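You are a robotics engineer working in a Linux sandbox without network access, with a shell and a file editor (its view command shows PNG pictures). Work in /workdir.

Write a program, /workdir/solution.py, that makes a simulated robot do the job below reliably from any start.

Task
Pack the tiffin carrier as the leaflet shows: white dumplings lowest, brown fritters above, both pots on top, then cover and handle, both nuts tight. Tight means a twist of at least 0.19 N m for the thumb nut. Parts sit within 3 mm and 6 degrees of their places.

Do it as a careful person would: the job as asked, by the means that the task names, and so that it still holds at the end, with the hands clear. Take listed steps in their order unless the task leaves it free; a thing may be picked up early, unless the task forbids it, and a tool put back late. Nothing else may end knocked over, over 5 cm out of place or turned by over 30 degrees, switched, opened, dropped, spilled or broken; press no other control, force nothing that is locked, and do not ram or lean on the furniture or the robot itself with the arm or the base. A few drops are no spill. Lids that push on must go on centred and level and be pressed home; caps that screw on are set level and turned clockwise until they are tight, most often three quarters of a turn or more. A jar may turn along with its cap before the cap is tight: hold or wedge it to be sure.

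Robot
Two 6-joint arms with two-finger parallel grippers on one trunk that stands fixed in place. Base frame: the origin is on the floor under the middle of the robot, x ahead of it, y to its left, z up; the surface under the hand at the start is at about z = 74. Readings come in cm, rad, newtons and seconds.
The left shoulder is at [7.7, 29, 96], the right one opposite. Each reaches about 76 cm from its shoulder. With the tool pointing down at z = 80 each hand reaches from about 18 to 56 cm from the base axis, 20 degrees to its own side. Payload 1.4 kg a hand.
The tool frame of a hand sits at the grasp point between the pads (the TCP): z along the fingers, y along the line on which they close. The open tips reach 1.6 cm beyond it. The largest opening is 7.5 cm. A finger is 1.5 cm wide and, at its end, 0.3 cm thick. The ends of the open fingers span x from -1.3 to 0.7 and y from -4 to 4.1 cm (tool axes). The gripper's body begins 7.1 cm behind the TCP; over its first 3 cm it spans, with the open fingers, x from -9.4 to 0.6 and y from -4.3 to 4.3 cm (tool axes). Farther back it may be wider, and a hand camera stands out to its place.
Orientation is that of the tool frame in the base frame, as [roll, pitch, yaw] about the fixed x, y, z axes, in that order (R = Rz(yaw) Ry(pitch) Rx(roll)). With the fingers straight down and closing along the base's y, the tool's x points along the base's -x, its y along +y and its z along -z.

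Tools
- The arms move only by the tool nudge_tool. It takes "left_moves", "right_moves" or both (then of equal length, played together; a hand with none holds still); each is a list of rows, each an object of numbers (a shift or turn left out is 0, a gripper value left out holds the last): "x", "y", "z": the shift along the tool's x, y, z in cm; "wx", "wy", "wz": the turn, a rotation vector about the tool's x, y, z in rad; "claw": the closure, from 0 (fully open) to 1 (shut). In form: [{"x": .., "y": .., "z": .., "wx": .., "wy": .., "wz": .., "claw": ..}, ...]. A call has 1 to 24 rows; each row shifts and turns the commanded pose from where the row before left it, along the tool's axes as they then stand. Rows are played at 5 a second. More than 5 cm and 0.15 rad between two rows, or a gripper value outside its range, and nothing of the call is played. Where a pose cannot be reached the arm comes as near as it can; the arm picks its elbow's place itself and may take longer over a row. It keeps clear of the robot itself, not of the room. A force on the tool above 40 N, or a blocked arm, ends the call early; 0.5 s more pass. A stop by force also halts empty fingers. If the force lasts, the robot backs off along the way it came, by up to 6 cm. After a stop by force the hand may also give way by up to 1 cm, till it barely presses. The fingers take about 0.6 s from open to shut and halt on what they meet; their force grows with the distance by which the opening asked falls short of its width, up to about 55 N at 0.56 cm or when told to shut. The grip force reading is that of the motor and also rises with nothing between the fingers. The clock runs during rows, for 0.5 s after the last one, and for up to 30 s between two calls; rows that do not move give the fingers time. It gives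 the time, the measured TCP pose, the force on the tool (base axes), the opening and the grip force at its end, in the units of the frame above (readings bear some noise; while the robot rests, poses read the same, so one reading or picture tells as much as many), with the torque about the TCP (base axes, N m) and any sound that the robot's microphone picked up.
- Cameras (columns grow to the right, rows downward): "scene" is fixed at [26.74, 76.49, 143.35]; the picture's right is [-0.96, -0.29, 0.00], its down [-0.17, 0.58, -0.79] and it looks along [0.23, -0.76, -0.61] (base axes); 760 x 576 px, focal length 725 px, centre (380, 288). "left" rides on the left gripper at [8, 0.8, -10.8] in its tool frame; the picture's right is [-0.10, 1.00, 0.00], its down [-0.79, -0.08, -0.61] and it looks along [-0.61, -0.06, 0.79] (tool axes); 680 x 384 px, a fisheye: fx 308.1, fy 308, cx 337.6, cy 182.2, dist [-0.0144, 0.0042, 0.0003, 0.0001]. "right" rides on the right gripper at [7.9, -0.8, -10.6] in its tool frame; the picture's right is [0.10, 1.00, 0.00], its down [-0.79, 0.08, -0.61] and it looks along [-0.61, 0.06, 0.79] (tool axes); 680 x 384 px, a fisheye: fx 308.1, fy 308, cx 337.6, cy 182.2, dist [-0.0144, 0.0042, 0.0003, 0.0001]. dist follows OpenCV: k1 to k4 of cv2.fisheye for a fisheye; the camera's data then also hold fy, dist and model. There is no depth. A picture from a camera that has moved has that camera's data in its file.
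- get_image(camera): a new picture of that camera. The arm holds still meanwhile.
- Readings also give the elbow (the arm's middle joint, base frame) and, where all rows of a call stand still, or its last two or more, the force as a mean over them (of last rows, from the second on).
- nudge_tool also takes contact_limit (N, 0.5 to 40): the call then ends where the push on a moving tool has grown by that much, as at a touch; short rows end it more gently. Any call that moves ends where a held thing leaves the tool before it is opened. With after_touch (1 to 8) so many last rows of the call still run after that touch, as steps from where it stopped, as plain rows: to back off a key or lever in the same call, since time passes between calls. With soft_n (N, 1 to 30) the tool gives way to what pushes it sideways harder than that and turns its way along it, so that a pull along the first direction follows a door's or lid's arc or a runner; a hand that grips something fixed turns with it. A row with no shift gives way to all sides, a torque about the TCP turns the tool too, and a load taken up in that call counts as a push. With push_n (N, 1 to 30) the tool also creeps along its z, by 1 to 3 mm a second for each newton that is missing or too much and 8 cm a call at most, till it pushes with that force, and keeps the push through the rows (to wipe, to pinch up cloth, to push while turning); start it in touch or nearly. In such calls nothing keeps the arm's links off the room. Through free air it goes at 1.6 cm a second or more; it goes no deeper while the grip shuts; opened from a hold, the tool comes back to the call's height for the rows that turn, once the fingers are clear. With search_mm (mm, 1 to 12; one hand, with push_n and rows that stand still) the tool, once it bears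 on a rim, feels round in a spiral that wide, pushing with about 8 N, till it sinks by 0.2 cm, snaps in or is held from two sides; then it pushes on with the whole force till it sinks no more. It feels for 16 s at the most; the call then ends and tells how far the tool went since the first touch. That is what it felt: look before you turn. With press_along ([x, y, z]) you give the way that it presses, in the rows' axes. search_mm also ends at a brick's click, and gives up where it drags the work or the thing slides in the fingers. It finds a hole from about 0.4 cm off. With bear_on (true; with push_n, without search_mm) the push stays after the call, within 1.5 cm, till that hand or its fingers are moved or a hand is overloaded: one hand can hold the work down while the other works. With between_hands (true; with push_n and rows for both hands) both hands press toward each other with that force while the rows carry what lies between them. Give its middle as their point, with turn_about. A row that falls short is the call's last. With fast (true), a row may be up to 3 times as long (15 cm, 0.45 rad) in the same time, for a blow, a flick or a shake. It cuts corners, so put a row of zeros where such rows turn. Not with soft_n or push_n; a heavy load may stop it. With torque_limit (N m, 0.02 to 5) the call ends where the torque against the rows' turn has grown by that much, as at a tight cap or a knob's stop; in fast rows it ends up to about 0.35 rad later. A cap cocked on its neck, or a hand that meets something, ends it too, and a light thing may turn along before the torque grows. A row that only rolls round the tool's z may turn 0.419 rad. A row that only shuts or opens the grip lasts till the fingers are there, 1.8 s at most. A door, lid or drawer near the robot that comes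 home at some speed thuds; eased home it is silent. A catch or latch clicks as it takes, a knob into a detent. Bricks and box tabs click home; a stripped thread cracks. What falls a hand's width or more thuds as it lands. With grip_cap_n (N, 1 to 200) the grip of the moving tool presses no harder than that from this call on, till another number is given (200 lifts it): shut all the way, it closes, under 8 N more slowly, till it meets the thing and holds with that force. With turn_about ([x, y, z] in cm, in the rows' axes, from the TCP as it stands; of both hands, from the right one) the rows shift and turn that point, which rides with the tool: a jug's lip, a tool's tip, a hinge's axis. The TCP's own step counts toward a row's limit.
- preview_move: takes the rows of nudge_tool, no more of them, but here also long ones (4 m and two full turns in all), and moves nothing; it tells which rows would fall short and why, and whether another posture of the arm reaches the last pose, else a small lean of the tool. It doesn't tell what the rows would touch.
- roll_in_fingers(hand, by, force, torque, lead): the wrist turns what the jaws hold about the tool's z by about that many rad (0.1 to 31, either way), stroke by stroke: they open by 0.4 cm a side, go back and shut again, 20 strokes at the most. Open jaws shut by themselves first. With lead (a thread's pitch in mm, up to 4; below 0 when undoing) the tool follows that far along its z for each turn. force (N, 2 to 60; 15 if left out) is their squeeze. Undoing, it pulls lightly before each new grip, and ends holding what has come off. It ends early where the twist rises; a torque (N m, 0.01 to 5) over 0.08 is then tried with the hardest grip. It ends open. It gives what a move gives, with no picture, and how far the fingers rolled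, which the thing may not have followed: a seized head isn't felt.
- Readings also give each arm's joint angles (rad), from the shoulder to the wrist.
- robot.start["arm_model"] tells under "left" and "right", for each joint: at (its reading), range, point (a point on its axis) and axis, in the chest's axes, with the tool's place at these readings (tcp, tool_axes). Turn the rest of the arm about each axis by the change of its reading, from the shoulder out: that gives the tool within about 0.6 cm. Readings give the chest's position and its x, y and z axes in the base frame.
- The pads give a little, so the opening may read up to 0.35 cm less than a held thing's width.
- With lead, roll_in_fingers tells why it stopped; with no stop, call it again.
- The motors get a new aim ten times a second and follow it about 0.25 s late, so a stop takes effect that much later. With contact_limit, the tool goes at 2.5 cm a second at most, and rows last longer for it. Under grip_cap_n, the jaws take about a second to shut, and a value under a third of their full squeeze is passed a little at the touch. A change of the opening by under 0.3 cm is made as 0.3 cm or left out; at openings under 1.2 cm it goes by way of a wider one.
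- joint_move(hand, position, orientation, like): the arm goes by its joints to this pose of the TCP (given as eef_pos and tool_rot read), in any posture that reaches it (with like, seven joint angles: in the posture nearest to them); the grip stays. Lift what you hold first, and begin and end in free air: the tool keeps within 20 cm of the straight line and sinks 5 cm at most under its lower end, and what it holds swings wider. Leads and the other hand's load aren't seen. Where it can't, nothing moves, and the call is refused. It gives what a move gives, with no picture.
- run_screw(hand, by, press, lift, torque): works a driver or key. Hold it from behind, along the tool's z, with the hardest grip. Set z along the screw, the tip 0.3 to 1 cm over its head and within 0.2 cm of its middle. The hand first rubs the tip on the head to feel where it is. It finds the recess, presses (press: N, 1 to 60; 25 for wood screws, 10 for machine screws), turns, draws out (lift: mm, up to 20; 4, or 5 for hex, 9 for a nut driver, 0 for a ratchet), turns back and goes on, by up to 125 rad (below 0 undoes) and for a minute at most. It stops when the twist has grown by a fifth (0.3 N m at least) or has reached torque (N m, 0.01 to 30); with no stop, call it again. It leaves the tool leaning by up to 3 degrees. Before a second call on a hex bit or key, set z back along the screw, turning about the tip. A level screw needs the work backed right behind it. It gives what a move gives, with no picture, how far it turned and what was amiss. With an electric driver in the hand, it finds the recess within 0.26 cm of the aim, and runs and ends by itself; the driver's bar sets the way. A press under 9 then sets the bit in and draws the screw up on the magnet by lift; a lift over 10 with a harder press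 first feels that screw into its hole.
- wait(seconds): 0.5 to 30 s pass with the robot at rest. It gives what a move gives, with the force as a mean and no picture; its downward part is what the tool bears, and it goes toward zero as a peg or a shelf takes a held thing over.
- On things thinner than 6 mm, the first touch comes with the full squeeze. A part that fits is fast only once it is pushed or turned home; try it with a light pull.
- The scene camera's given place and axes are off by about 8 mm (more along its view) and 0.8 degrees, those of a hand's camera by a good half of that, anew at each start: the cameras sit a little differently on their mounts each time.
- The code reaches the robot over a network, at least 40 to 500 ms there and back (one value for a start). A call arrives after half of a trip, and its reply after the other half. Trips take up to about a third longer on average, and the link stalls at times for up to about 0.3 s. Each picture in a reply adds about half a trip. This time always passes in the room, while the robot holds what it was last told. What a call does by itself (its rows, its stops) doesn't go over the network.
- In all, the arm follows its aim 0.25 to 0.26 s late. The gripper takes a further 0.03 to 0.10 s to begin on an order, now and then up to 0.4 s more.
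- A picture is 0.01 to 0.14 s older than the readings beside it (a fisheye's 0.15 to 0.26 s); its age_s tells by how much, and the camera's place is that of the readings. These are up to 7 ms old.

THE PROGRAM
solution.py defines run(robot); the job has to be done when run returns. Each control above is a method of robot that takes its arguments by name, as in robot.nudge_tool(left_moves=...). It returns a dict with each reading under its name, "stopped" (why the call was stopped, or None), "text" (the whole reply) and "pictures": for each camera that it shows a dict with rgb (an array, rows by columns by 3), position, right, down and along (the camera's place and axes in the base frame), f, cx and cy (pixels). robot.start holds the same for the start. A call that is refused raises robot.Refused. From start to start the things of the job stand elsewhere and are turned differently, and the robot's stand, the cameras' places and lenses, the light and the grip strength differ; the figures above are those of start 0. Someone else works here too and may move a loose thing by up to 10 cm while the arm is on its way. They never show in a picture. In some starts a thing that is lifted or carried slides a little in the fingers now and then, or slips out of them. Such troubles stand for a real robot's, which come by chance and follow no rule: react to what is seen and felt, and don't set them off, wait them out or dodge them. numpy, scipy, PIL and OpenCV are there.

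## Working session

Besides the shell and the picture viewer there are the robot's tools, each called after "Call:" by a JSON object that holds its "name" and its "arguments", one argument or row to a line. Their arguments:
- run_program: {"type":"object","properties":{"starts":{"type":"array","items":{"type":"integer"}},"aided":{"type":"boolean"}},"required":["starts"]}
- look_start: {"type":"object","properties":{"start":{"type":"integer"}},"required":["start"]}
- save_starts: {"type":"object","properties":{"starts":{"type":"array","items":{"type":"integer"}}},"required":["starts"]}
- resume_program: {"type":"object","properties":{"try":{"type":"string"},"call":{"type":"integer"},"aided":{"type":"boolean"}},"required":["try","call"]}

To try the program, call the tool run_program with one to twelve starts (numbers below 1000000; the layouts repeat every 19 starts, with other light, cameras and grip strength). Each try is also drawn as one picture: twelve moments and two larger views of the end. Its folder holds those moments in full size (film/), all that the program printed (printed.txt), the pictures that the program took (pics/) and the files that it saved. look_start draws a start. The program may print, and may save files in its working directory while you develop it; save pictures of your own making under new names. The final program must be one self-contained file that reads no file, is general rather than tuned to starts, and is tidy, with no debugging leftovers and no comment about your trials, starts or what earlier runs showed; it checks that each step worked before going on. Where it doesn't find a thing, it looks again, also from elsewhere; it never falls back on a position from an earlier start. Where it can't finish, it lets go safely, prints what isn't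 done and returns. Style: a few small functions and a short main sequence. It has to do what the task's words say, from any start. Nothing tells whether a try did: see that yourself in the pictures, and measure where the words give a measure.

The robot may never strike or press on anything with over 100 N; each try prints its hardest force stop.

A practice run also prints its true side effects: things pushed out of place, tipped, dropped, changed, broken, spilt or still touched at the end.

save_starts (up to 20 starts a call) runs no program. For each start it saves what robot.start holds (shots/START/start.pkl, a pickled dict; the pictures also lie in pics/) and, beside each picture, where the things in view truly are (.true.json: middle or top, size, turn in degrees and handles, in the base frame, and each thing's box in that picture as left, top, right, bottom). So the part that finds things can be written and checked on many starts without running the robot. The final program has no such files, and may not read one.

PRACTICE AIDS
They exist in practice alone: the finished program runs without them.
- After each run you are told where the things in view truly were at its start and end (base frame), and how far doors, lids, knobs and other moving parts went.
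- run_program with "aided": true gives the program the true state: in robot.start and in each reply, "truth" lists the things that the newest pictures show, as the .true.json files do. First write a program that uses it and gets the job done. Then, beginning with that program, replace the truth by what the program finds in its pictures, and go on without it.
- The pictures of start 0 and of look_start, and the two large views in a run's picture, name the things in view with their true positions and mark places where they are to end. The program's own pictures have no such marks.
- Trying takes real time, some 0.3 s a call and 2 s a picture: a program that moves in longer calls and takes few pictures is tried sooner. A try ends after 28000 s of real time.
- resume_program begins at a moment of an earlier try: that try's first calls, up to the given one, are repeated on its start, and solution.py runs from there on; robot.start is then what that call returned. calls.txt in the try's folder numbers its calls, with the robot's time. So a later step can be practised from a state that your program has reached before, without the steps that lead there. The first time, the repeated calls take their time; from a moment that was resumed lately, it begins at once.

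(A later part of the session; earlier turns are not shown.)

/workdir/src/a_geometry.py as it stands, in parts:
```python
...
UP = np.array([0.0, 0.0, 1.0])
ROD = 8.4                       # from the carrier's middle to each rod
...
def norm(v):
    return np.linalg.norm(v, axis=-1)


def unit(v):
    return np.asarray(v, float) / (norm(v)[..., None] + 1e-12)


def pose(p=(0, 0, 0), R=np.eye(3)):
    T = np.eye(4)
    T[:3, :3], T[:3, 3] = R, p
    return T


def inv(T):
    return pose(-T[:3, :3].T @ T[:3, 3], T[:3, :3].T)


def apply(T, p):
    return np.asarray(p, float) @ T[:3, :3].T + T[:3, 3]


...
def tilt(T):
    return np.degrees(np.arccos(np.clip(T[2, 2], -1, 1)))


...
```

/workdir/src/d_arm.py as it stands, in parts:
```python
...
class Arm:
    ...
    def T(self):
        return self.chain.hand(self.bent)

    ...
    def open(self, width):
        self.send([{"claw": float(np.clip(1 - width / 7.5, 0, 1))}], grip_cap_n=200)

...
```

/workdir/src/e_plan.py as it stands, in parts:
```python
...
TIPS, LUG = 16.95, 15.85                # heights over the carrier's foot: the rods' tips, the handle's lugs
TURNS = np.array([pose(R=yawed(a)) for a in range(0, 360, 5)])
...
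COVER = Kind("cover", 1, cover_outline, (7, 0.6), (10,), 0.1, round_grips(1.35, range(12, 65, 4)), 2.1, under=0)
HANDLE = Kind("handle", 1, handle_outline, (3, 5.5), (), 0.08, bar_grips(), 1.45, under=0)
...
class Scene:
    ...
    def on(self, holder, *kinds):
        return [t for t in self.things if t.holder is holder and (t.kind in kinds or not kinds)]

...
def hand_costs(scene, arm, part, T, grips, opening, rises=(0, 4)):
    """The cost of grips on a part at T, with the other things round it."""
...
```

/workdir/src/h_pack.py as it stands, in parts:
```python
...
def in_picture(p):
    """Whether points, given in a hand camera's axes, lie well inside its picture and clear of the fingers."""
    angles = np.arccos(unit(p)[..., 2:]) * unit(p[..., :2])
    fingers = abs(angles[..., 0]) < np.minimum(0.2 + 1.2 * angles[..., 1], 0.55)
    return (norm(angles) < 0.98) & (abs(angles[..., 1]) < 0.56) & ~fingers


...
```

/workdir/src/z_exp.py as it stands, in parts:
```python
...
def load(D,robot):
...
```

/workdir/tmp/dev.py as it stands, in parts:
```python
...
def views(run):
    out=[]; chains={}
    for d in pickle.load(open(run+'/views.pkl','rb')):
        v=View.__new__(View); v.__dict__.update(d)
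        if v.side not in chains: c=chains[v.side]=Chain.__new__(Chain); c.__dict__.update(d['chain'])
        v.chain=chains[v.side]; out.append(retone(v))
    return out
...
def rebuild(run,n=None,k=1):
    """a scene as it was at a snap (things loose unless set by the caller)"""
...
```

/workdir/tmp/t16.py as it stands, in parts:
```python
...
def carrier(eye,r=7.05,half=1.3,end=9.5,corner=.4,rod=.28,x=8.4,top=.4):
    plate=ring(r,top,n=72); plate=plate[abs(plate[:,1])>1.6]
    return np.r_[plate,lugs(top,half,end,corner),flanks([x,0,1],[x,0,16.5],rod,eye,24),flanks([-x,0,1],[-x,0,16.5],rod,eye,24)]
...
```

```bash
cd /workdir; sed -n '/step 7 done/,$p' runs/062_start68/out.txt | cut -c1-220 | grep -v "^   seen" | head -90
```

```text
==== step 7 done, call 959 t 1332.4 cpu 160 wall 1764
snap 964 1337.4 face_carrier r [ 57.7 -16.   97.3] 7.49
   rods by [-0.16 -0.08  0.   -0.    0.01  0.  ] 0.88 88 -89.4
   seated? cover [ 0.07  0.02 -0.15  0.65 -0.42 -7.87] 0.43
   stack by [ 0.03 -0.04  0.03  0.01  0.02  0.14] 0.87 -89.3
  bring cover [ 44.13 -57.51  75.01] left inf [0 0] [inf inf] [0.1 inf] meet inf
   from stack/bring call 964
Trouble with the cover: the cover is out of reach.
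snap 1024 1427.9 face_carrier r [ 57.1 -16.1  96.8] 7.49
   rods by [ 0.01  0.22  0.   -0.    0.01 -0.04] 0.87 90 -88.4
   seated? cover [ 0.11  0.06  0.51  3.2  -1.32 12.38] 0.43
   stack by [-0.04 -0.09  0.21  0.02  0.02 -1.05] 0.87 -89.5
  bring cover [ 44.16 -57.41  75.11] left inf [0 0] [inf inf] [0.1 inf] meet inf
   from stack/bring call 1024
Trouble with the cover: the cover is out of reach.
snap 1084 1523.1 face_carrier r [ 57.2 -16.   96.6] 7.49
   rods by [-0.14  0.23  0.   -0.01  0.02 -0.02] 0.89 90 -89.5
   seated? cover [0.01 0.03 0.65 3.59 0.51 0.52] 0.42
   stack by [ 0.02 -0.04  0.23  0.02  0.03  0.02] 0.89 -89.5
  bring cover [ 44.24 -57.6   74.77] left inf [0 0] [inf inf] [0.1 inf] meet inf
   from stack/bring call 1084
Trouble with the cover: the cover is out of reach.
snap 1148 1622.7 face_carrier r [ 57.1 -16.1  96.7] 7.49
   rods by [-0.05  0.12  0.   -0.    0.01 -0.03] 0.81 90 -89.0
   seated? cover [-0.04 -0.06  0.5   3.61 -1.54 -1.36] 0.44
   stack by [-0.   -0.05  0.19  0.    0.03 -0.44] 0.87 -89.4
  bring cover [ 44.18 -57.66  74.84] left inf [0 0] [inf inf] [0.1 inf] meet inf
   from stack/bring call 1148
Trouble with the cover: the cover is out of reach.
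snap 1213 1719.5 face_carrier r [ 57.1 -15.9  96.4] 7.49
   rods by [ 0.03  0.25 -0.   -0.    0.01 -0.06] 0.87 93 -88.7
   seated? cover [-0.07 -0.04  0.49  3.95 -1.22 -5.56] 0.4
   stack by [-0.02 -0.08  0.22  0.02  0.02 -0.68] 0.89 -89.4
  bring cover [ 44.18 -57.48  75.06] left inf [0 0] [inf inf] [0.1 inf] meet inf
   from stack/bring call 1213
Trouble with the cover: the cover is out of reach.
snap 1277 1818.9 face_carrier r [ 57.1 -16.   96.6] 7.49
   rods by [-0.08  0.22  0.   -0.01  0.01 -0.03] 0.77 92 -89.3
   seated? cover [ -0.02   0.01   0.61   2.98   1.08 -12.27] 0.37
   stack by [ 0.01 -0.05  0.22  0.01  0.03 -0.18] 0.87 -89.5
  bring cover [ 44.12 -57.51  75.03] left inf [0 0] [inf inf] [0.1 inf] meet inf
   from stack/bring call 1277
Trouble with the cover: the cover is out of reach.
snap 1334 1908.9 face_carrier r [ 56.9 -16.1  96.7] 7.49
   rods by [-0.2   0.28  0.   -0.01  0.01 -0.03] 0.88 92 -89.6
   seated? cover [-0.02 -0.1   0.57  3.58 -1.26 -0.04] 0.4
   stack by [ 0.03 -0.04  0.22  0.01  0.02  0.17] 0.88 -89.4
  bring cover [ 44.24 -57.65  74.73] left inf [0 0] [inf inf] [0.1 inf] meet inf
   from stack/bring call 1334
Trouble with the cover: the cover is out of reach.
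snap 1395 2005.4 face_carrier r [ 57.2 -16.   96.6] 7.49
   rods by [-0.09  0.18 -0.   -0.01  0.01 -0.04] 0.87 90 -89.3
   seated? cover [ -0.03   0.01   0.49   4.14  -0.61 -20.49] 0.39
   stack by [ 0.01 -0.03  0.22  0.01  0.03 -0.11] 0.87 -89.4
  bring cover [ 44.16 -57.62  74.89] left inf [0 0] [inf inf] [0.1 inf] meet inf
   from stack/bring call 1395
Trouble with the cover: the cover is out of reach.
Not done: the cover, the handle, the first nut, the second nut, tightening the nuts.
```

```bash
cd /workdir; grep -h "bring cover\|bring handle\|bring two" runs/062_start*/out.txt | cut -c1-150 | head -50; cat > tmp/t91.py <<'EOF'
exec(open('/workdir/tmp/dev.py').read())
for run in ('062_start68','062_start57','062_start69','052_start49'):
    sc=rebuild(run,None,7); arm=sc.right; print(run,sc.carrier.T[:3,3],arm.chain.errors[6:9],arm.chain.level[:3,3],tilt(arm.chain.level),apply(inv(arm.chain.level),sc.carrier.T[:3,3]),arm.balks)
    for kind,seat in ((COVER,14.5),(HANDLE,15.25)):
        part=sc.on(None,kind)[0]
        way, place = TIPS - kind.under + 1 - seat, sc.carrier.T @ pose(seat * UP)
        cost = hand_costs(sc, arm, part, place, kind.grips, kind.width + 1.2, (0, way / 2, way))
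        spots = [(6.8, 0, 0.4)] if kind is HANDLE else [(ROD, 0, kind.under + z) for z in (0.5, -2.5)]
        cameras = np.linalg.inv(kind.grips @ arm.chain.camera)
        seen = np.array([[(cameras @ turn @ [*spot, 1])[..., :3] for spot in spots] for turn in TURNS[::36]])
        shown = in_picture(seen) & ((unit(seen)[..., 1] < -0.3) | (kind is not HANDLE))
        ok=shown.all(1).any(0)
        print(kind.name); print(cost.min(0)); print(np.where(ok,cost,np.inf).min(0)); print(np.isfinite(cost).sum(0), -kind.grips[0,:,2,2])
EOF
python3 tmp/t91.py
```

```text
  bring two-well tier [ 65.89 -50.77  75.1 ] right 1.0 [32 17] [inf inf] [0.4 0.5] meet inf
  bring cover [ 41.64 -45.39  74.81] right 2.0 [55  8] [inf inf] [0.1 1.6] meet inf
  bring handle [ 58.86 -30.43  75.16] right 1.7 [62  8] [inf inf] [0.2 0.9] meet inf
  bring two-well tier [ 66.41 -52.41  74.97] left inf [0 0] [inf inf] [0.4 0.4] meet inf
  bring two-well tier [ 54.79 -49.98  75.21] right 0.7 [5 3] [inf inf] [0.2 0.4] meet inf
  bring cover [ 41.83 -58.81  75.08] right 0.9 [57  8] [inf inf] [0.1 0.5] meet inf
  bring handle [ 51.21 -34.64  75.35] right 1.4 [50 17] [inf inf] [0.1 0.8] meet inf
  bring two-well tier [ 56.26 -61.83  75.07] right 0.6 [31 14] [inf 3.1] [0.3 0.3] meet inf
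  bring cover [ 35.63 -53.71  75.01] right 0.5 [54  4] [inf inf] [0.1 0.4] meet inf
  bring handle [ 49.19 -38.89  75.2 ] right 0.8 [60  3] [inf inf] [0.1 0.6] meet inf
  bring two-well tier [ 60.25 -43.18  75.17] right 0.6 [31 14] [inf 3.2] [0.2 0.4] meet inf
  bring cover [ 37.43 -45.01  74.96] right 0.7 [56  6] [inf inf] [0.1 0.4] meet inf
  bring handle [ 54.63 -27.44  75.24] right 1.4 [67  7] [inf 4.3] [0.2 0.6] meet inf
  bring two-well tier [ 58.55 -48.99  75.11] right 0.6 [42 13] [inf 0.7] [0.2 0.3] meet inf
  bring cover [ 33.77 -43.42  74.92] right 0.6 [58  4] [inf inf] [0.1 0.4] meet inf
  bring handle [ 48.42 -31.42  75.43] right 0.8 [64  3] [inf  1.] [0.1 0.5] meet inf
  bring two-well tier [ 71.46 -48.78  74.79] left inf [0 0] [inf inf] [0.9 0.7] meet inf
  bring two-well tier [ 58.11 -49.92  75.33] right 1.1 [5 5] [inf inf] [0.2 0.7] meet inf
  bring two-well tier [ 61.18 -44.05  74.99] right 1.3 [5 5] [inf inf] [0.3 0.7] meet inf
  bring cover [ 44.13 -57.51  75.01] left inf [0 0] [inf inf] [0.1 inf] meet inf
  bring cover [ 44.16 -57.41  75.11] left inf [0 0] [inf inf] [0.1 inf] meet inf
  bring cover [ 44.24 -57.6   74.77] left inf [0 0] [inf inf] [0.1 inf] meet inf
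  bring cover [ 44.18 -57.66  74.84] left inf [0 0] [inf inf] [0.1 inf] meet inf
  bring cover [ 44.18 -57.48  75.06] left inf [0 0] [inf inf] [0.1 inf] meet inf
  bring cover [ 44.12 -57.51  75.03] left inf [0 0] [inf inf] [0.1 inf] meet inf
  bring cover [ 44.24 -57.65  74.73] left inf [0 0] [inf inf] [0.1 inf] meet inf
  bring cover [ 44.16 -57.62  74.89] left inf [0 0] [inf inf] [0.1 inf] meet inf
  bring two-well tier [ 71.6  -51.85  75.12] left inf [0 0] [inf inf] [0.6 0.5] meet inf
  bring two-well tier [ 60.08 -52.07  75.38] right 0.9 [5 5] [inf inf] [0.2 0.5] meet inf
  bring cover [ 44.29 -53.51  75.23] right 1.1 [57  8] [inf inf] [0.1 0.8] meet inf
  bring handle [ 55.4  -34.84  75.15] right 1.4 [25 19] [inf inf] [0.1 0.9] meet inf
  bring two-well tier [ 53.97 -42.65  75.08] right 0.6 [41  2] [inf 0.5] [0.2 0.4] meet inf
  bring cover [ 33.48 -37.37  74.98] right 0.9 [58  5] [inf 1.6] [0.1 0.4] meet inf
  bring handle [ 49.54 -23.57  75.14] right 1.2 [67  7] [1.3 0.7] [0.1 0.6] meet inf
  bring handle [ 46.73 -38.85  75.06] right 0.8 [62  5] [inf 0.7] [0.1 0.5] meet inf
  bring two-well tier [ 60.01 -51.83  74.95] right 0.8 [46 16] [inf 0.8] [0.4 0.3] meet inf
  bring cover [ 31.54 -51.56  75.11] right 0.7 [28  5] [inf inf] [0.1 0.4] meet inf
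  bring handle [ 49.05 -32.08  75.11] right 0.8 [64  4] [inf 1.7] [0.1 0.5] meet inf
  bring two-well tier [ 55.84 -52.1   75.11] right 0.9 [41  3] [inf 1.6] [0.2 0.3] meet inf
  bring cover [ 37.43 -43.51  75.01] right 0.7 [60  5] [inf inf] [0.1 0.4] meet inf
  bring handle [ 50.56 -28.28  75.39] right 0.9 [68  5] [inf  1.] [0.1 0.5] meet inf
  bring two-well tier [ 59.36 -41.74  75.07] right 0.9 [68 16] [inf 0.5] [0.2 0.5] meet inf
  bring cover [ 38.39 -40.21  75.02] right 1.0 [60  8] [inf 0.7] [0.1 0.5] meet inf
  bring handle [ 51.88 -25.29  75.13] right 1.1 [63  7] [inf 0.7] [0.1 0.7] meet inf
  bring two-well tier [ 58.52 -51.04  75.15] right 0.6 [44 14] [inf 0.7] [0.2 0.3] meet inf
  bring cover [ 30.69 -52.73  75.03] right 0.7 [27  5] [inf 2.4] [0.1 0.4] meet inf
  bring handle [ 42.38 -36.24  75.21] right 0.7 [62  4] [inf 0.8] [0.1 0.5] meet inf
062_start68 [ 65.9  -15.02  74.21] [-0.84  0.08 -0.05] [ 1.06 -0.01 -0.4 ] 0.8204231968166934 [ 65.9  -15.02  73.67] []
cover
[ inf  inf  inf  inf  inf  inf  inf  inf  inf 0.83 0.65 0.61 0.65 0.71]
[ inf  inf  inf  inf  inf  inf  inf  inf  inf 0.83 0.65 0.61 0.65 0.71]
[ 0  0  0  0  0  0  0  0  0 10 14 17 19 20] [0.98 0.96 0.94 0.91 0.88 0.85 0.81 0.77 0.72 0.67 0.62 0.56 0.5  0.44]
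handle
[ inf  inf  inf  inf  inf  inf  inf 1.36 1.13 1.06 1.05  inf  inf  inf  inf  inf  inf  inf 1.13 0.83 0.74 0.75]
[ inf  inf  inf  inf  inf  inf  inf 1.36 1.13 1.06 1.05  inf  inf  inf  inf  inf  inf  inf 1.13 0.83 0.74 0.75]
[ 0  0  0  0  0  0  0 10 13 16 17  0  0  0  0  0  0  0  8 12 14 16] [0.98 0.96 0.94 0.91 0.88 0.85 0.81 0.77 0.72 0.67 0.62 0.98 0.96 0.94 0.91 0.88 0.85 0.81 0.77 0.72 0.67 0.62]
062_start57 [ 64.29 -10.25  74.2 ] [ 0.68  0.16 -0.31] [ 1.19  0.18 -0.66] 0.9270338254459475 [ 64.29 -10.25  73.87] []
cover
[ inf  inf  inf  inf  inf  inf  inf  inf 0.88 0.63 0.57 0.59 0.65 0.71]
[ inf  inf  inf  inf  inf  inf  inf  inf 0.88 0.63 0.57 0.59 0.65 0.71]
[ 0  0  0  0  0  0  0  0  9 14 17 19 21 22] [0.98 0.96 0.94 0.91 0.88 0.85 0.81 0.77 0.72 0.67 0.62 0.56 0.5  0.44]
handle
[ inf  inf  inf  inf  inf  inf 1.39 1.1  0.99 0.97 0.99  inf  inf  inf  inf  inf  inf 1.25 0.85 0.72 0.7  0.74]
[ inf  inf  inf  inf  inf  inf 1.39 1.1  0.99 0.97 0.99  inf  inf  inf  inf  inf  inf 1.25 0.85 0.72 0.7  0.74]
[ 0  0  0  0  0  0  9 14 16 18 19  0  0  0  0  0  0  6 11 15 17 19] [0.98 0.96 0.94 0.91 0.88 0.85 0.81 0.77 0.72 0.67 0.62 0.98 0.96 0.94 0.91 0.88 0.85 0.81 0.77 0.72 0.67 0.62]
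062_start69 [ 65.49 -12.55  74.08] [ 1.13 -0.1  -0.34] [ 0.89 -0.36 -0.01] 0.7509006834655472 [ 65.49 -12.56  73.24] []
cover
[ inf  inf  inf  inf  inf  inf  inf  inf 0.79 0.6  0.57 0.59 0.66 0.71]
[ inf  inf  inf  inf  inf  inf  inf  inf 0.79 0.6  0.57 0.59 0.66 0.71]
[ 0  0  0  0  0  0  0  0 11 15 17 19 21 23] [0.98 0.96 0.94 0.91 0.88 0.85 0.81 0.77 0.72 0.67 0.62 0.56 0.5  0.44]
handle
[ inf  inf  inf  inf  inf 1.86 1.33 1.11 1.03 1.02 1.04  inf  inf  inf  inf  inf  inf 1.11 0.77 0.67 0.67 0.71]
[ inf  inf  inf  inf  inf 1.86 1.33 1.11 1.03 1.02 1.04  inf  inf  inf  inf  inf  inf 1.11 0.77 0.67 0.67 0.71]
[ 0  0  0  0  0  3 11 15 17 18 19  0  0  0  0  0  0  8 12 16 18 19] [0.98 0.96 0.94 0.91 0.88 0.85 0.81 0.77 0.72 0.67 0.62 0.98 0.96 0.94 0.91 0.88 0.85 0.81 0.77 0.72 0.67 0.62]Traceback (most recent call last):
  File "/workdir/tmp/t91.py", line 3, in <module>
    sc=rebuild(run,None,7); arm=sc.right; print(run,sc.carrier.T[:3,3],arm.chain.errors[6:9],arm.chain.level[:3,3],tilt(arm.chain.level),apply(inv(arm.chain.level),sc.carrier.T[:3,3]),arm.balks)
  File "<string>", line 93, in rebuild
  File "<string>", line 90, in ck
FileNotFoundError: [Errno 2] No such file or directory: '/workdir/runs/052_start49/ck7.pkl'
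```

```bash
cd /workdir; cat src/d_arm.py
```

```text
# ---------------------------------------------------------------- moving an arm

HEEL = np.array([-7, 0, -16, 1])    # the back of the wrist in the tool frame


class Trouble(Exception):
    """A step did not work; it may be tried again."""


def between(A, B, share):
    return A @ step(twist(inv(A) @ B) * share)


class Arm:
    """An arm that is moved by the true pose of its grasp point."""

    def __init__(self, robot, side):
        self.robot, self.side, self.chain = robot, side, Chain(robot.start, side)
        self.swing = self.chain.at[0]
        self.take(robot.start)
        self.aimed, self.balks = self.q, []     # its command, and where its wrist was when it fell short

    def take(self, reply):
        angles = np.array(reply[self.side + "_joint angles"])[Chain.JOINTS]
        q = self.chain.ik(read_pose(reply, self.side), angles)
        self.q = angles if q is None else q
        self.swing = np.clip(self.swing, self.q[0] - Chain.PLAY, self.q[0] + Chain.PLAY)
        self.width, self.squeeze = reply[self.side + "_gripper_width"], reply[self.side + "_finger_force"]
        self.reply = reply  #D

    @property
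    def bent(self):
        return np.r_[self.swing, (self.q + self.chain.sag(self.q))[1:]]

    @property
    def T(self):
        return self.chain.hand(self.bent)

    @property
    def lag(self):
        """How far the motors trail their command, by friction or by what the hand touches."""
        return self.aimed + self.chain.droop(self.q) - self.q

    def heading(self, p):
        return bearing(p - self.chain.base)

    def at(self, p, lean, turn=0, roll=0):
        return pose(p, aim(self.heading(p) + turn, lean, roll))

    def motors(self, T, near=None):
        """The motor angles for a pose, which is drawn in if it lies just beyond the arm's reach."""
        for back in (0, 0.4, 0.8, 1.4, 2, 3, 4.5):
            q = self.chain.motors(moved(T, -back * toward(self.heading(T[:3, 3]))), near)
            if q is not None:
                return q
        raise Trouble(f"the {self.side} arm does not reach {T[:3, 3].round(1)}")

    def send(self, rows, **options):
        reply = self.robot.nudge_tool(**{self.side + "_moves": rows}, **options)
        self.take(reply)
        if reply["stopped"]:
            self.aimed = self.q
            raise Trouble(reply["stopped"])
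        if "out of reach" in reply["text"]:
            self.aimed = self.q - self.chain.droop(self.q)
            self.balks.append(self.T @ HEEL)
            self.anchor()
            raise Trouble(f"the {self.side} arm fell short")

    def play(self, angles, pace, **options):
        """Commands motor angles one after the other, with straight rows between them."""
        command, rows = self.chain.fk(self.aimed), []
        for A, B in zip([self.aimed] + angles, angles):
            A, B = self.chain.fk(A), self.chain.fk(B)
            way = twist(inv(A) @ B)
            n = int(max(norm(way[:3]) / pace, norm(way[3:]) / 0.14)) + 1
            for k in range(1, n + 1):
                row = twist(inv(command) @ between(A, B, k / n))
                row = np.r_[row[:3].round(2), row[3:].round(4)]
                command = command @ step(row)
                rows.append(dict(zip(("x", "y", "z", "wx", "wy", "wz"), row.tolist())))
        self.aimed = angles[-1]
        for k in range(0, len(rows), 24):
            self.send(rows[k:k + 24], **options)

    def go(self, T, pace=4.5):
        """Swings to a pose by the joints, eased in and out."""
        q = self.motors(T)
        fine = np.linspace(self.aimed, q - self.chain.droop(q), 13)
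        poses = [self.chain.fk(q) for q in fine]
        steps = np.array([twist(inv(A) @ B) for A, B in zip(poses, poses[1:])])
        way = np.r_[0, np.cumsum(np.maximum(norm(steps[:, :3]) / pace, norm(steps[:, 3:]) / 0.135) + 1e-6)]
        shares = np.linspace(0, 1, int(1.35 * way[-1]) + 4)[1:]
        shares = way[-1] * (0.4 * shares + 0.3 * (1 - np.cos(np.pi * shares)))
        self.play(list(np.array([np.interp(shares, way, q) for q in fine.T]).T), 4.8)

    def anchor(self):
        """Gives the command once more as a whole pose, since rows only add to it and their errors pile up."""
        T = self.chain.fk(self.aimed)
        with suppress(self.robot.Refused):
            self.take(self.robot.joint_move(hand=self.side, position=T[:3, 3].tolist(),
                                            orientation=Rotation.from_matrix(T[:3, :3]).as_euler("xyz").tolist(),
                                            like=np.insert(self.aimed, 2, 0).tolist()))

    def line(self, *stops, lag=0, pace=1.5, **options):
        """Moves through poses in straight lines, with the command ahead by a lag."""
        offset = self.q - self.bent + self.chain.sag(self.bent)
        angles = [self.motors(T, self.q) + offset for T in stops]
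        self.play([q - self.chain.droop(q) + lag for q in angles], pace, **options)

    def settle(self, T, within=0.08, tries=5, play=0.15):
        """Works off what friction leaves between the hand and T; the height may be off by some play."""
        for _ in range(tries):
            goal = moved(T, UP * np.clip(self.T[2, 3] - T[2, 3], -play, play))
            miss = twist(inv(self.T) @ goal)
            if max(norm(miss[:3]), 8 * norm(miss[3:])) < within:
                break
            self.line(goal, lag=np.clip(self.lag, -0.025, 0.025))

    def bear(self, mass, centre=np.zeros(3)):
        """Takes up a load, or gives it off, where the hand is."""
        change, self.chain.mass, self.chain.centre = abs(mass - self.chain.mass), mass, centre
        if change > 0.03:
            self.play([self.q - self.chain.droop(self.q)], 0.8)

    def push(self, force):
        """The lag with which the hand presses straight down on its load."""
        return self.chain.droop(self.q, force / 9.81)

    def open(self, width):
        self.send([{"claw": float(np.clip(1 - width / 7.5, 0, 1))}], grip_cap_n=200)

    def shut(self, force):
        self.send([{"claw": 1.0}], grip_cap_n=force)

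    def cradle(self, width):
        """Takes a soft thing with the lightest grip. The fingers close in steps of 0.3 cm, so they start from where
        one step ends at the width at which it is held, and are not asked to go much farther."""
        self.open(width + 0.99)
        self.send([{"claw": 1 - (width - 0.38) / 7.5}], grip_cap_n=1)

    def rest(self):
        for _ in range(4):
            before = self.q
            self.take(self.robot.wait(seconds=0.5))
            if abs(self.q - before).max() < 0.002:
                break

    def look(self):
        self.rest()
        picture = self.robot.get_image(camera=self.side)["pictures"][self.side]
        return View(picture, self.chain, self.bent, self.width)
```

```bash
cd /workdir; cat tmp/sh.sh; cat > tmp/t92.py <<'EOF'
import sys,pickle,glob,numpy as np
from numpy.linalg import norm
def recs(run):
    f=open(run+'/views.pkl','rb'); R=[]
    while True:
        try: R.append(pickle.load(f))
        except EOFError: return R
W4=np.array([(x,y) for x in(-2.47,2.47) for y in(-2.47,2.47)]); W2=np.array([(-3.35,0),(3.35,0)])
for run in sorted(glob.glob(f'runs/{sys.argv[1]}_start*')):
    last={}
    for d in recs(run):
        tr=d['truth']
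        for t in tr:
            if 'tier' in t['name'] and 'board' not in t['name'] and t['tilt']<3:
                c=np.array(t['centre'])
                ins=[b for b in tr if b['name'][:4] in('rice','unni','chut') and norm(np.array(b['centre'][:2])-c[:2])<7 and abs(b['centre'][2]-c[2])<2]
                W=W2 if 'two' in t['name'] else W4
                if len(ins)==len(W):
                    a=np.radians(t['yaw']); R=np.array([[np.cos(a),-np.sin(a)],[np.sin(a),np.cos(a)]])
                    last[ins[0]['name'][:4]]=(d['n'],[round(norm(W-(np.array(b['centre'][:2])-c[:2])@R,axis=1).min(),2) for b in ins],max(b['tilt'] for b in ins) if len(W)==2 else '',[round(b['centre'][2]-c[2],1) for b in ins])
    print(run[-7:],*[f'{k} {v[0]} {[float(x) for x in v[1]]} {v[2]}' for k,v in last.items()])
EOF
python3 tmp/t92.py 062; bash tmp/sh.sh 062_72 205 560 'rice' | cut -c1-230 | grep -v "seen\|rods by"
```

```text
#!/bin/bash
# sh.sh run_start from to [keep-regex]: log lines between two calls
awk -v a=$2 -v b=$3 '/^snap /{n=$2} /^   TEXT /{n=$2} /^   stroke /{n=$2} /^====/{n=$6} / call [0-9]+$/{n=$NF} n>=a&&n<=b' /workdir/runs/${1/_/_start}/out.txt | grep -v "^   seen" | python3 -c "
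import sys,re
k='${4:-.}'
for l in sys.stdin:
    if l.startswith('snap'): l=' '.join(w for w in l.split() if not re.match(r'.{4,6}\[',w) or re.match(k,w))
    print(re.sub(r' +',' ',l.rstrip())[:200])"
start57 rice 1609 [0.2, 0.13, 0.24, 0.11]  unni 864 [0.15, 0.11, 0.23, 0.31]  chut 1609 [0.09, 0.16] 0
start58 rice 1649 [0.13, 0.14, 0.05, 0.09]  unni 1649 [0.21, 0.01, 0.23, 0.2]  chut 1649 [0.09, 0.05] 0
start61 rice 1464 [0.11, 0.01, 0.01, 0.2]  unni 1464 [0.11, 0.09, 0.23, 0.21]  chut 1464 [0.06, 0.08] 0
start62 rice 1457 [0.04, 0.08, 0.15, 0.08]  unni 1457 [0.1, 0.1, 0.13, 0.08]  chut 1457 [0.05, 0.05] 0
start64 rice 1572 [0.2, 0.17, 0.25, 0.14]  unni 1572 [0.14, 0.11, 0.04, 0.1]  chut 1108 [0.09, 0.06] 0
start68 rice 1395 [0.04, 0.24, 0.04, 0.04]  unni 1395 [0.17, 0.11, 0.13, 0.17]  chut 1395 [0.15, 0.05] 0
start69 rice 1543 [0.26, 0.06, 0.13, 0.19]  unni 1543 [0.06, 0.19, 0.13, 0.16]  chut 1543 [0.1, 0.1] 0
start70 rice 640 [0.15, 0.18, 0.18, 0.08]  unni 1378 [0.1, 0.1, 0.15, 0.13]  chut 1378 [0.07, 0.06] 0
start71 rice 1327 [0.16, 0.07, 0.21, 0.26]  unni 1327 [0.1, 0.21, 0.22, 0.09]  chut 1327 [0.13, 0.1] 0
start72 rice 1190 [0.14, 0.01, 0.09, 0.14]  unni 1628 [0.14, 0.16, 0.14, 0.2]  chut 1628 [0.08, 0.07] 0
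start74 rice 1456 [0.06, 0.06, 0.26, 0.19]  unni 1456 [0.06, 0.1, 0.13, 0.1]  chut 1456 [0.05, 0.05] 0
start75 rice 821 [0.09, 0.05, 0.09, 0.05]  unni 1483 [0.16, 0.1, 0.11, 0.13]  chut 1483 [0.13, 0.02] 0
snap 210 314.7 gaze r [ 47.1 -12.9 88.9] 7.51
 refit four-well tier [ 53.63 -11.07 74.79] by [ 0.05 -0.09 -0.01 -0.74 -0.59 -0.39] 0.75
 inside [-2.53 -2.71 0.35] 0.0 0.57 [0.11 0.66 0.92 0.86]
 fill [np.float64(0.83)] 0
 bring dumpling [51.76 -7.9 75.15] right 2.0 [38 5] [3. 1.7] [1. 0.9] meet inf
snap 216 324.5 pick r [51.7 -9.3 83.5] 4.21 riceng[51.3,-7.9,76.8]y-116t0
 refit four-well tier [ 53.68 -11.09 74.83] by [ 0.06 -0.04 0.02 0.2 -0.15 0.1 ] 0.88
 TEXT 225 stops so far: 1, the hardest at 40 N
 TEXT 225 stopped in row 4 (right hand): the force on the tool passed its limit at 40 N (the readings are from after the stop); the commanded pose is now the measured one
 from fill/bring/pick/lower/line/play/send call 225
Trouble with the dumplings: stopped in row 4 (right hand): the force on the tool passed its limit at 40 N (the readings are from after the stop); the commanded pose is now the measured one.
 TEXT 226 stops so far: 1, the hardest at 40 N
 TEXT 227 stops so far: 1, the hardest at 40 N
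 TEXT 228 stops so far: 1, the hardest at 40 N
 TEXT 229 stops so far: 1, the hardest at 40 N
 TEXT 230 stops so far: 1, the hardest at 40 N
 TEXT 231 stops so far: 1, the hardest at 40 N
 TEXT 232 stops so far: 1, the hardest at 40 N
 TEXT 233 stops so far: 1, the hardest at 40 N
 TEXT 234 stops so far: 1, the hardest at 40 N
 TEXT 235 stops so far: 1, the hardest at 40 N
 TEXT 236 stops so far: 1, the hardest at 40 N
 TEXT 237 stops so far: 1, the hardest at 40 N
 TEXT 238 stops so far: 1, the hardest at 40 N
 TEXT 239 stops so far: 1, the hardest at 40 N
 TEXT 241 stops so far: 1, the hardest at 40 N
 TEXT 242 stops so far: 1, the hardest at 40 N
 TEXT 244 stops so far: 1, the hardest at 40 N
 TEXT 245 stops so far: 1, the hardest at 40 N
 TEXT 247 stops so far: 1, the hardest at 40 N
 TEXT 248 stops so far: 1, the hardest at 40 N
 TEXT 249 stops so far: 1, the hardest at 40 N
 TEXT 251 stops so far: 1, the hardest at 40 N
 TEXT 252 stops so far: 1, the hardest at 40 N
 TEXT 253 stops so far: 1, the hardest at 40 N
 TEXT 255 stops so far: 1, the hardest at 40 N
 TEXT 256 stops so far: 1, the hardest at 40 N
 TEXT 257 stops so far: 1, the hardest at 40 N
 TEXT 259 stops so far: 1, the hardest at 40 N
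 TEXT 260 stops so far: 1, the hardest at 40 N
 TEXT 261 stops so far: 1, the hardest at 40 N
 TEXT 262 stops so far: 1, the hardest at 40 N
 TEXT 263 stops so far: 1, the hardest at 40 N
 TEXT 264 stops so far: 1, the hardest at 40 N
 TEXT 266 stops so far: 1, the hardest at 40 N
 TEXT 267 stops so far: 1, the hardest at 40 N
 TEXT 269 stops so far: 1, the hardest at 40 N
 TEXT 270 stops so far: 1, the hardest at 40 N
 TEXT 272 stops so far: 1, the hardest at 40 N
 TEXT 273 stops so far: 1, the hardest at 40 N
 TEXT 274 stops so far: 1, the hardest at 40 N
 TEXT 276 stops so far: 1, the hardest at 40 N
 TEXT 277 stops so far: 1, the hardest at 40 N
 TEXT 279 stops so far: 1, the hardest at 40 N
 TEXT 280 stops so far: 1, the hardest at 40 N
 TEXT 281 stops so far: 1, the hardest at 40 N
 wells [0.93 0.55 0.69 0.77]
 TEXT 283 stops so far: 1, the hardest at 40 N
 TEXT 284 stops so far: 1, the hardest at 40 N
 travel spare -0.1 1 right [ 24.1 -43.36 100.03] [ 46.92 -12.87 88.72]
 TEXT 285 stops so far: 1, the hardest at 40 N
 TEXT 286 stops so far: 1, the hardest at 40 N
 TEXT 287 stops so far: 1, the hardest at 40 N
 TEXT 288 stops so far: 1, the hardest at 40 N
 TEXT 289 stops so far: 1, the hardest at 40 N
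snap 290 449.1 gaze r [ 46.8 -13. 88.9] 7.51
 refit four-well tier [ 53.73 -11.17 74.77] by [ 0.02 0.19 -0.07 0.09 -0.12 0.02] 0.68
 inside [-2.59 -2.63 0.35] 0.0 0.52 [0.14 1. 0.9 0.89]
 fill [np.float64(0.68)] 1
 bring dumpling [ 38.29 -16.05 74.7 ] right 1.0 [71 5] [0.3 0.9] [0.1 0.8] meet inf
 TEXT 291 stops so far: 1, the hardest at 40 N
 TEXT 292 stops so far: 1, the hardest at 40 N
 TEXT 293 stops so far: 1, the hardest at 40 N
 TEXT 294 stops so far: 1, the hardest at 40 N
 TEXT 295 stops so far: 1, the hardest at 40 N
snap 296 456.2 pick r [ 36.8 -15.9 82.9] 5.0 riceng[37.7,-16.0,76.4]y173t0
 refit dumpling [ 38.06 -15.93 74.85] by [-0.23 0.12 0.16 -0. -0. 0. ] 0.92
 TEXT 297 stops so far: 1, the hardest at 40 N
 TEXT 298 stops so far: 1, the hardest at 40 N
 TEXT 299 stops so far: 1, the hardest at 40 N
 TEXT 300 stops so far: 1, the hardest at 40 N
 TEXT 301 stops so far: 1, the hardest at 40 N
 TEXT 302 stops so far: 1, the hardest at 40 N
 TEXT 303 stops so far: 1, the hardest at 40 N
 TEXT 304 stops so far: 1, the hardest at 40 N
snap 305 464.8 check_hold r [ 38. -15.9 80.9] 3.13 riceng[38.7,-6.4,76.4]y-90t0 riceng[37.7,-16.0,80.1]y173t0
 nest 0.6 0.05
 travel spare -1.2 2 right [ 38. -15.94 80.93] [ 55.09 -14.01 83.8 ]
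 TEXT 306 stops so far: 1, the hardest at 40 N
 TEXT 307 stops so far: 1, the hardest at 40 N
 TEXT 308 stops so far: 1, the hardest at 40 N
 TEXT 309 stops so far: 1, the hardest at 40 N
 TEXT 310 stops so far: 1, the hardest at 40 N
 TEXT 311 stops so far: 1, the hardest at 40 N
snap 312 474.9 check_hold r [ 55. -13.9 83.9] 3.13 riceng[54.7,-14.1,83.0]y148t1 riceng[51.3,-7.9,76.8]y-116t0
 refit four-well tier [ 53.71 -10.96 74.83] by [-0.17 0.12 -0.01 -0.04 -0.19 -0.03] 0.79
 TEXT 313 stops so far: 1, the hardest at 40 N
 TEXT 314 stops so far: 1, the hardest at 40 N
 TEXT 315 stops so far: 1, the hardest at 40 N
 TEXT 316 stops so far: 1, the hardest at 40 N
 lowered [ 0.06 0.03 -0.03] [ 0.1 0.2 -0. -0.1 0.3 -0.2]
 TEXT 317 stops so far: 1, the hardest at 40 N
 TEXT 318 stops so far: 1, the hardest at 40 N
 travel spare -0.5 1 right [ 55.36 -13.83 81.99] [ 46.92 -12.87 88.71]
 TEXT 319 stops so far: 1, the hardest at 40 N
 TEXT 320 stops so far: 1, the hardest at 40 N
 TEXT 321 stops so far: 1, the hardest at 40 N
 TEXT 322 stops so far: 1, the hardest at 40 N
 TEXT 323 stops so far: 1, the hardest at 40 N
snap 324 489.9 gaze r [ 47.1 -13. 88.9] 7.51
 refit four-well tier [ 53.61 -11.12 74.79] by [ 0.01 0.07 -0.04 -0.93 -0.57 -0.25] 0.73
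 inside [2.43 2.61 0.35] 0.0 0.63 [0.16 0.65 0.89 0.11]
 inside [-2.54 -2.69 0.35] 0.0 0.54 [0.16 0.65 0.89 0.11]
 fill [np.float64(0.48), np.float64(0.78)] 1
 bring dumpling [51.6 -7.95 75.18] right 2.0 [38 5] [2.6 1.6] [1. 0.9] meet inf
 travel spare -0.0 1 right [ 47.06 -13.04 88.86] [51.48 -9.32 83.4 ]
 TEXT 325 stops so far: 1, the hardest at 40 N
 TEXT 326 stops so far: 1, the hardest at 40 N
 TEXT 327 stops so far: 1, the hardest at 40 N
 TEXT 328 stops so far: 1, the hardest at 40 N
 TEXT 329 stops so far: 1, the hardest at 40 N
 TEXT 330 stops so far: 1, the hardest at 40 N
snap 331 501.5 pick r [51.4 -9.5 83.6] 4.21 riceng[55.0,-14.1,76.8]y147t0 riceng[51.3,-8.0,76.8]y-116t0
 refit four-well tier [ 53.69 -11.21 74.82] by [ 0.07 0.17 -0.01 0.21 -0.23 0. ] 0.83
 TEXT 332 stops so far: 1, the hardest at 40 N
 TEXT 333 stops so far: 1, the hardest at 40 N
 TEXT 334 stops so far: 1, the hardest at 40 N
 TEXT 335 stops so far: 1, the hardest at 40 N
 TEXT 336 stops so far: 1, the hardest at 40 N
 TEXT 337 stops so far: 1, the hardest at 40 N
 TEXT 338 stops so far: 1, the hardest at 40 N
 TEXT 339 stops so far: 1, the hardest at 40 N
 TEXT 340 stops so far: 2, the hardest at 40 N
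 TEXT 340 stopped in row 3 (right hand): the arm was blocked (hand on something outside); the commanded pose is now the measured one
 from fill/bring/pick/lower/line/play/send call 340
Trouble with the dumplings: stopped in row 3 (right hand): the arm was blocked (hand on something outside); the commanded pose is now the measured one.
 TEXT 341 stops so far: 2, the hardest at 40 N
 TEXT 342 stops so far: 2, the hardest at 40 N
 TEXT 343 stops so far: 2, the hardest at 40 N
 TEXT 344 stops so far: 2, the hardest at 40 N
 TEXT 345 stops so far: 2, the hardest at 40 N
 TEXT 346 stops so far: 2, the hardest at 40 N
 TEXT 347 stops so far: 2, the hardest at 40 N
 TEXT 348 stops so far: 2, the hardest at 40 N
 TEXT 349 stops so far: 2, the hardest at 40 N
 TEXT 350 stops so far: 2, the hardest at 40 N
 TEXT 351 stops so far: 2, the hardest at 40 N
 TEXT 352 stops so far: 2, the hardest at 40 N
 TEXT 353 stops so far: 2, the hardest at 40 N
 TEXT 354 stops so far: 2, the hardest at 40 N
 TEXT 356 stops so far: 2, the hardest at 40 N
 TEXT 357 stops so far: 2, the hardest at 40 N
 TEXT 359 stops so far: 2, the hardest at 40 N
 TEXT 360 stops so far: 2, the hardest at 40 N
 TEXT 362 stops so far: 2, the hardest at 40 N
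 TEXT 363 stops so far: 2, the hardest at 40 N
 TEXT 364 stops so far: 2, the hardest at 40 N
 TEXT 366 stops so far: 2, the hardest at 40 N
 TEXT 367 stops so far: 2, the hardest at 40 N
 TEXT 368 stops so far: 2, the hardest at 40 N
 TEXT 370 stops so far: 2, the hardest at 40 N
 TEXT 371 stops so far: 2, the hardest at 40 N
 TEXT 373 stops so far: 2, the hardest at 40 N
 TEXT 374 stops so far: 2, the hardest at 40 N
 TEXT 375 stops so far: 2, the hardest at 40 N
 TEXT 376 stops so far: 2, the hardest at 40 N
 TEXT 377 stops so far: 2, the hardest at 40 N
 TEXT 378 stops so far: 2, the hardest at 40 N
 TEXT 380 stops so far: 2, the hardest at 40 N
 TEXT 381 stops so far: 2, the hardest at 40 N
 TEXT 382 stops so far: 2, the hardest at 40 N
 TEXT 384 stops so far: 2, the hardest at 40 N
 TEXT 385 stops so far: 2, the hardest at 40 N
 TEXT 387 stops so far: 2, the hardest at 40 N
 TEXT 388 stops so far: 2, the hardest at 40 N
 TEXT 390 stops so far: 2, the hardest at 40 N
 TEXT 391 stops so far: 2, the hardest at 40 N
 TEXT 392 stops so far: 2, the hardest at 40 N
 TEXT 394 stops so far: 2, the hardest at 40 N
 TEXT 395 stops so far: 2, the hardest at 40 N
 TEXT 396 stops so far: 2, the hardest at 40 N
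 wells [0.93 0.55 0.69 0.77]
 travel spare -0.1 1 right [ 23.99 -43.31 100.04] [ 46.82 -13.03 88.7 ]
 TEXT 398 stops so far: 2, the hardest at 40 N
 TEXT 399 stops so far: 2, the hardest at 40 N
 TEXT 400 stops so far: 2, the hardest at 40 N
 TEXT 401 stops so far: 2, the hardest at 40 N
 TEXT 402 stops so far: 2, the hardest at 40 N
snap 403 618.8 gaze r [ 46.6 -13.1 88.7] 7.51
 refit four-well tier [ 53.61 -11.16 74.79] by [-0.16 0.12 -0.03 -0.75 -0.58 -0.21] 0.73
 inside [2.42 2.59 0.35] 0.0 0.67 [0.12 0.7 0.89 0.06]
 inside [-2.54 -2.69 0.35] 0.0 0.53 [0.12 0.7 0.89 0.06]
 fill [np.float64(0.44), np.float64(0.77)] 1
 bring dumpling [51.52 -8.12 75.17] right 2.0 [38 5] [2.5 1.7] [1. 0.9] meet inf
 TEXT 404 stops so far: 2, the hardest at 40 N
 TEXT 405 stops so far: 2, the hardest at 40 N
 TEXT 406 stops so far: 2, the hardest at 40 N
 TEXT 407 stops so far: 2, the hardest at 40 N
 TEXT 408 stops so far: 2, the hardest at 40 N
 TEXT 409 stops so far: 2, the hardest at 40 N
 TEXT 410 stops so far: 2, the hardest at 40 N
snap 411 633.5 pick r [51.3 -9.7 83.6] 4.21 riceng[55.0,-14.1,76.8]y147t0 riceng[51.3,-8.0,76.8]y-116t0
 refit four-well tier [ 53.65 -11.22 74.8 ] by [-0.1 0.18 -0.01 0.25 -0.29 0.02] 0.83
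 TEXT 412 stops so far: 2, the hardest at 40 N
 TEXT 413 stops so far: 2, the hardest at 40 N
 TEXT 414 stops so far: 2, the hardest at 40 N
 TEXT 415 stops so far: 2, the hardest at 40 N
 TEXT 416 stops so far: 2, the hardest at 40 N
 TEXT 417 stops so far: 2, the hardest at 40 N
 TEXT 418 stops so far: 2, the hardest at 40 N
 TEXT 419 stops so far: 2, the hardest at 40 N
 TEXT 420 stops so far: 2, the hardest at 40 N
 TEXT 421 stops so far: 2, the hardest at 40 N
 TEXT 422 stops so far: 2, the hardest at 40 N
 TEXT 423 stops so far: 2, the hardest at 40 N
 TEXT 424 stops so far: 2, the hardest at 40 N
 TEXT 425 stops so far: 2, the hardest at 40 N
 from fill/bring/pick call 425
Trouble with the dumplings: the fingers missed the dumpling.
 TEXT 426 stops so far: 2, the hardest at 40 N
 TEXT 427 stops so far: 2, the hardest at 40 N
 TEXT 428 stops so far: 2, the hardest at 40 N
 TEXT 429 stops so far: 2, the hardest at 40 N
 TEXT 430 stops so far: 2, the hardest at 40 N
 TEXT 431 stops so far: 2, the hardest at 40 N
 TEXT 432 stops so far: 2, the hardest at 40 N
 TEXT 433 stops so far: 2, the hardest at 40 N
 TEXT 434 stops so far: 2, the hardest at 40 N
 TEXT 435 stops so far: 2, the hardest at 40 N
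 TEXT 436 stops so far: 2, the hardest at 40 N
 TEXT 437 stops so far: 2, the hardest at 40 N
 TEXT 438 right hand out of reach, approached as far as the arm can: row 4 (row 4: joint 4 at its end (1 is at the shoulder); short by 1.0 cm and 0.052 rad)
 TEXT 438 stops so far: 2, the hardest at 40 N
 TEXT 439 stops so far: 2, the hardest at 40 N
Trouble with the dumplings: the right arm fell short.
 TEXT 440 stops so far: 2, the hardest at 40 N
 TEXT 441 stops so far: 2, the hardest at 40 N
 TEXT 442 stops so far: 2, the hardest at 40 N
 TEXT 443 stops so far: 2, the hardest at 40 N
 TEXT 444 stops so far: 2, the hardest at 40 N
 TEXT 445 stops so far: 2, the hardest at 40 N
 TEXT 446 stops so far: 2, the hardest at 40 N
 TEXT 447 stops so far: 2, the hardest at 40 N
 TEXT 448 stops so far: 2, the hardest at 40 N
 TEXT 449 stops so far: 2, the hardest at 40 N
 TEXT 450 stops so far: 2, the hardest at 40 N
 TEXT 451 stops so far: 2, the hardest at 40 N
 TEXT 452 stops so far: 2, the hardest at 40 N
 TEXT 453 stops so far: 2, the hardest at 40 N
 TEXT 455 stops so far: 2, the hardest at 40 N
 TEXT 456 stops so far: 2, the hardest at 40 N
 TEXT 458 stops so far: 2, the hardest at 40 N
 TEXT 459 stops so far: 2, the hardest at 40 N
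 TEXT 460 stops so far: 2, the hardest at 40 N
 TEXT 462 stops so far: 2, the hardest at 40 N
 TEXT 463 stops so far: 2, the hardest at 40 N
 TEXT 464 stops so far: 2, the hardest at 40 N
 TEXT 466 stops so far: 2, the hardest at 40 N
 TEXT 467 stops so far: 2, the hardest at 40 N
 TEXT 468 stops so far: 2, the hardest at 40 N
 TEXT 470 stops so far: 2, the hardest at 40 N
 TEXT 471 stops so far: 2, the hardest at 40 N
 TEXT 472 stops so far: 2, the hardest at 40 N
 TEXT 474 stops so far: 2, the hardest at 40 N
 TEXT 475 stops so far: 2, the hardest at 40 N
 TEXT 476 stops so far: 2, the hardest at 40 N
 TEXT 477 stops so far: 2, the hardest at 40 N
 TEXT 478 stops so far: 2, the hardest at 40 N
 TEXT 479 stops so far: 2, the hardest at 40 N
 TEXT 481 stops so far: 2, the hardest at 40 N
 TEXT 482 stops so far: 2, the hardest at 40 N
 TEXT 483 stops so far: 2, the hardest at 40 N
 TEXT 485 stops so far: 2, the hardest at 40 N
 TEXT 486 stops so far: 2, the hardest at 40 N
 TEXT 488 stops so far: 2, the hardest at 40 N
 TEXT 489 stops so far: 2, the hardest at 40 N
 TEXT 490 stops so far: 2, the hardest at 40 N
 TEXT 492 stops so far: 2, the hardest at 40 N
 TEXT 493 stops so far: 2, the hardest at 40 N
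 TEXT 495 stops so far: 2, the hardest at 40 N
 TEXT 496 stops so far: 2, the hardest at 40 N
 TEXT 497 stops so far: 2, the hardest at 40 N
 wells [0.93 0.56 0.69 0.77]
 TEXT 499 stops so far: 2, the hardest at 40 N
 TEXT 500 stops so far: 2, the hardest at 40 N
 travel spare -0.1 1 right [ 24.07 -43.43 99.98] [ 46.89 -12.96 88.69]
 TEXT 501 stops so far: 2, the hardest at 40 N
 TEXT 502 stops so far: 2, the hardest at 40 N
 TEXT 503 stops so far: 2, the hardest at 40 N
 TEXT 504 stops so far: 2, the hardest at 40 N
 TEXT 505 stops so far: 2, the hardest at 40 N
snap 506 780.1 gaze r [ 46.7 -13. 88.8] 7.51
 refit four-well tier [ 53.67 -11.22 74.8 ] by [-0.02 0.15 -0. -0.68 -0.59 -0.37] 0.71
 inside [2.43 2.6 0.35] 0.0 0.58 [0.14 0.72 0.89 0.13]
 inside [-2.53 -2.68 0.35] 0.0 0.56 [0.14 0.72 0.89 0.13]
 fill [np.float64(0.44), np.float64(0.72)] 2
 bring dumpling [39.2 -6.35 74.69] right 0.9 [10 3] [0.2 3.8] [0.2 0.7] meet inf
 TEXT 507 stops so far: 2, the hardest at 40 N
 TEXT 508 stops so far: 2, the hardest at 40 N
 TEXT 509 stops so far: 2, the hardest at 40 N
 TEXT 510 stops so far: 2, the hardest at 40 N
 TEXT 511 stops so far: 2, the hardest at 40 N
snap 512 787.7 pick r [38.7 -7.1 83.3] 5.0 riceng[38.7,0.0,76.4]y-90t0 riceng[38.7,-6.4,76.4]y-90t0
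 refit dumpling [39.02 -6.52 74.93] by [-0.18 -0.17 0.24 0. -0. 0. ] 0.92
 TEXT 513 stops so far: 2, the hardest at 40 N
 TEXT 514 stops so far: 2, the hardest at 40 N
 TEXT 515 stops so far: 2, the hardest at 40 N
 TEXT 516 stops so far: 2, the hardest at 40 N
 TEXT 517 stops so far: 2, the hardest at 40 N
 TEXT 518 stops so far: 2, the hardest at 40 N
 TEXT 519 stops so far: 2, the hardest at 40 N
snap 520 795.5 check_hold r [39. -6.4 80.7] 3.32 riceng[38.7,0.0,76.4]y-90t0 riceng[38.5,-6.3,80.0]y-91t1
 nest 0.5 0.05
 TEXT 521 stops so far: 2, the hardest at 40 N
 TEXT 522 stops so far: 2, the hardest at 40 N
 TEXT 523 stops so far: 2, the hardest at 40 N
 TEXT 524 stops so far: 2, the hardest at 40 N
 TEXT 525 stops so far: 2, the hardest at 40 N
snap 526 802.9 check_hold r [ 50.3 -12.8 83.9] 3.32 riceng[49.8,-12.6,83.3]y-115t0 riceng[55.0,-14.1,76.8]y147t0 riceng[51.3,-8.0,76.8]y-116t0
 refit four-well tier [ 53.68 -11.22 74.79] by [-0.02 0.16 -0.01 0.25 -0.06 0.09] 0.74
 TEXT 527 stops so far: 2, the hardest at 40 N
 TEXT 528 stops so far: 2, the hardest at 40 N
 TEXT 529 stops so far: 2, the hardest at 40 N
 TEXT 530 stops so far: 2, the hardest at 40 N
 TEXT 531 stops so far: 2, the hardest at 40 N
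 TEXT 532 stops so far: 2, the hardest at 40 N
 TEXT 533 stops so far: 2, the hardest at 40 N
 lowered [0.01 0.02 0.25] [ 0.1 0.2 0.5 -0.9 -0.2 0. ]
 TEXT 534 stops so far: 2, the hardest at 40 N
 TEXT 535 stops so far: 2, the hardest at 40 N
 TEXT 536 stops so far: 2, the hardest at 40 N
 TEXT 537 stops so far: 2, the hardest at 40 N
 TEXT 538 stops so far: 2, the hardest at 40 N
 TEXT 539 stops so far: 2, the hardest at 40 N
snap 540 816.6 gaze r [ 47. -13.1 88.6] 7.51
 refit four-well tier [ 53.61 -11.16 74.8 ] by [-0.05 0.07 0. -0.62 -0.53 -0.18] 0.71
 inside [2.42 2.59 0.35] 0.0 0.67 [0.14 0.69 0.15 0.09]
 inside [-2.58 -2.69 0.35] 0.0 0.61 [0.14 0.69 0.15 0.09]
 inside [ 2.58 -2.45 0.35] 0.0 0.39 [0.14 0.69 0.15 0.09]
 fill [np.float64(0.42), np.float64(0.83), np.float64(0.37)] 2
 bring dumpling [51.6 -8. 75.14] right 2.1 [38 5] [2.2 1.7] [1. 0.9] meet inf
 TEXT 541 stops so far: 2, the hardest at 40 N
 TEXT 542 stops so far: 2, the hardest at 40 N
 TEXT 543 stops so far: 2, the hardest at 40 N
 TEXT 544 stops so far: 2, the hardest at 40 N
 TEXT 545 stops so far: 2, the hardest at 40 N
snap 546 826.5 pick r [51.6 -9.5 83.6] 4.21 riceng[50.2,-13.0,76.8]y-116t0 riceng[55.0,-14.1,76.8]y147t0 riceng[51.3,-8.0,76.8]y-116t0
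 refit four-well tier [ 53.67 -11.21 74.81] by [-0.02 0.15 0.02 0.23 -0.14 -0.08] 0.86
 TEXT 547 stops so far: 2, the hardest at 40 N
 TEXT 548 stops so far: 2, the hardest at 40 N
 TEXT 549 stops so far: 2, the hardest at 40 N
 TEXT 550 stops so far: 2, the hardest at 40 N
 TEXT 551 stops so far: 2, the hardest at 40 N
 TEXT 552 stops so far: 2, the hardest at 40 N
 TEXT 553 stops so far: 2, the hardest at 40 N
 TEXT 554 stops so far: 2, the hardest at 40 N
 TEXT 555 stops so far: 3, the hardest at 40 N
 TEXT 555 stopped in row 3 (right hand): the arm was blocked (hand on something outside); the commanded pose is now the measured one
 from fill/bring/pick/lower/line/play/send call 555
Trouble with the dumplings: stopped in row 3 (right hand): the arm was blocked (hand on something outside); the commanded pose is now the measured one.
 TEXT 556 stops so far: 3, the hardest at 40 N
 TEXT 557 stops so far: 3, the hardest at 40 N
 TEXT 558 stops so far: 3, the hardest at 40 N
 TEXT 559 stops so far: 3, the hardest at 40 N
 TEXT 560 stops so far: 3, the hardest at 40 N
```

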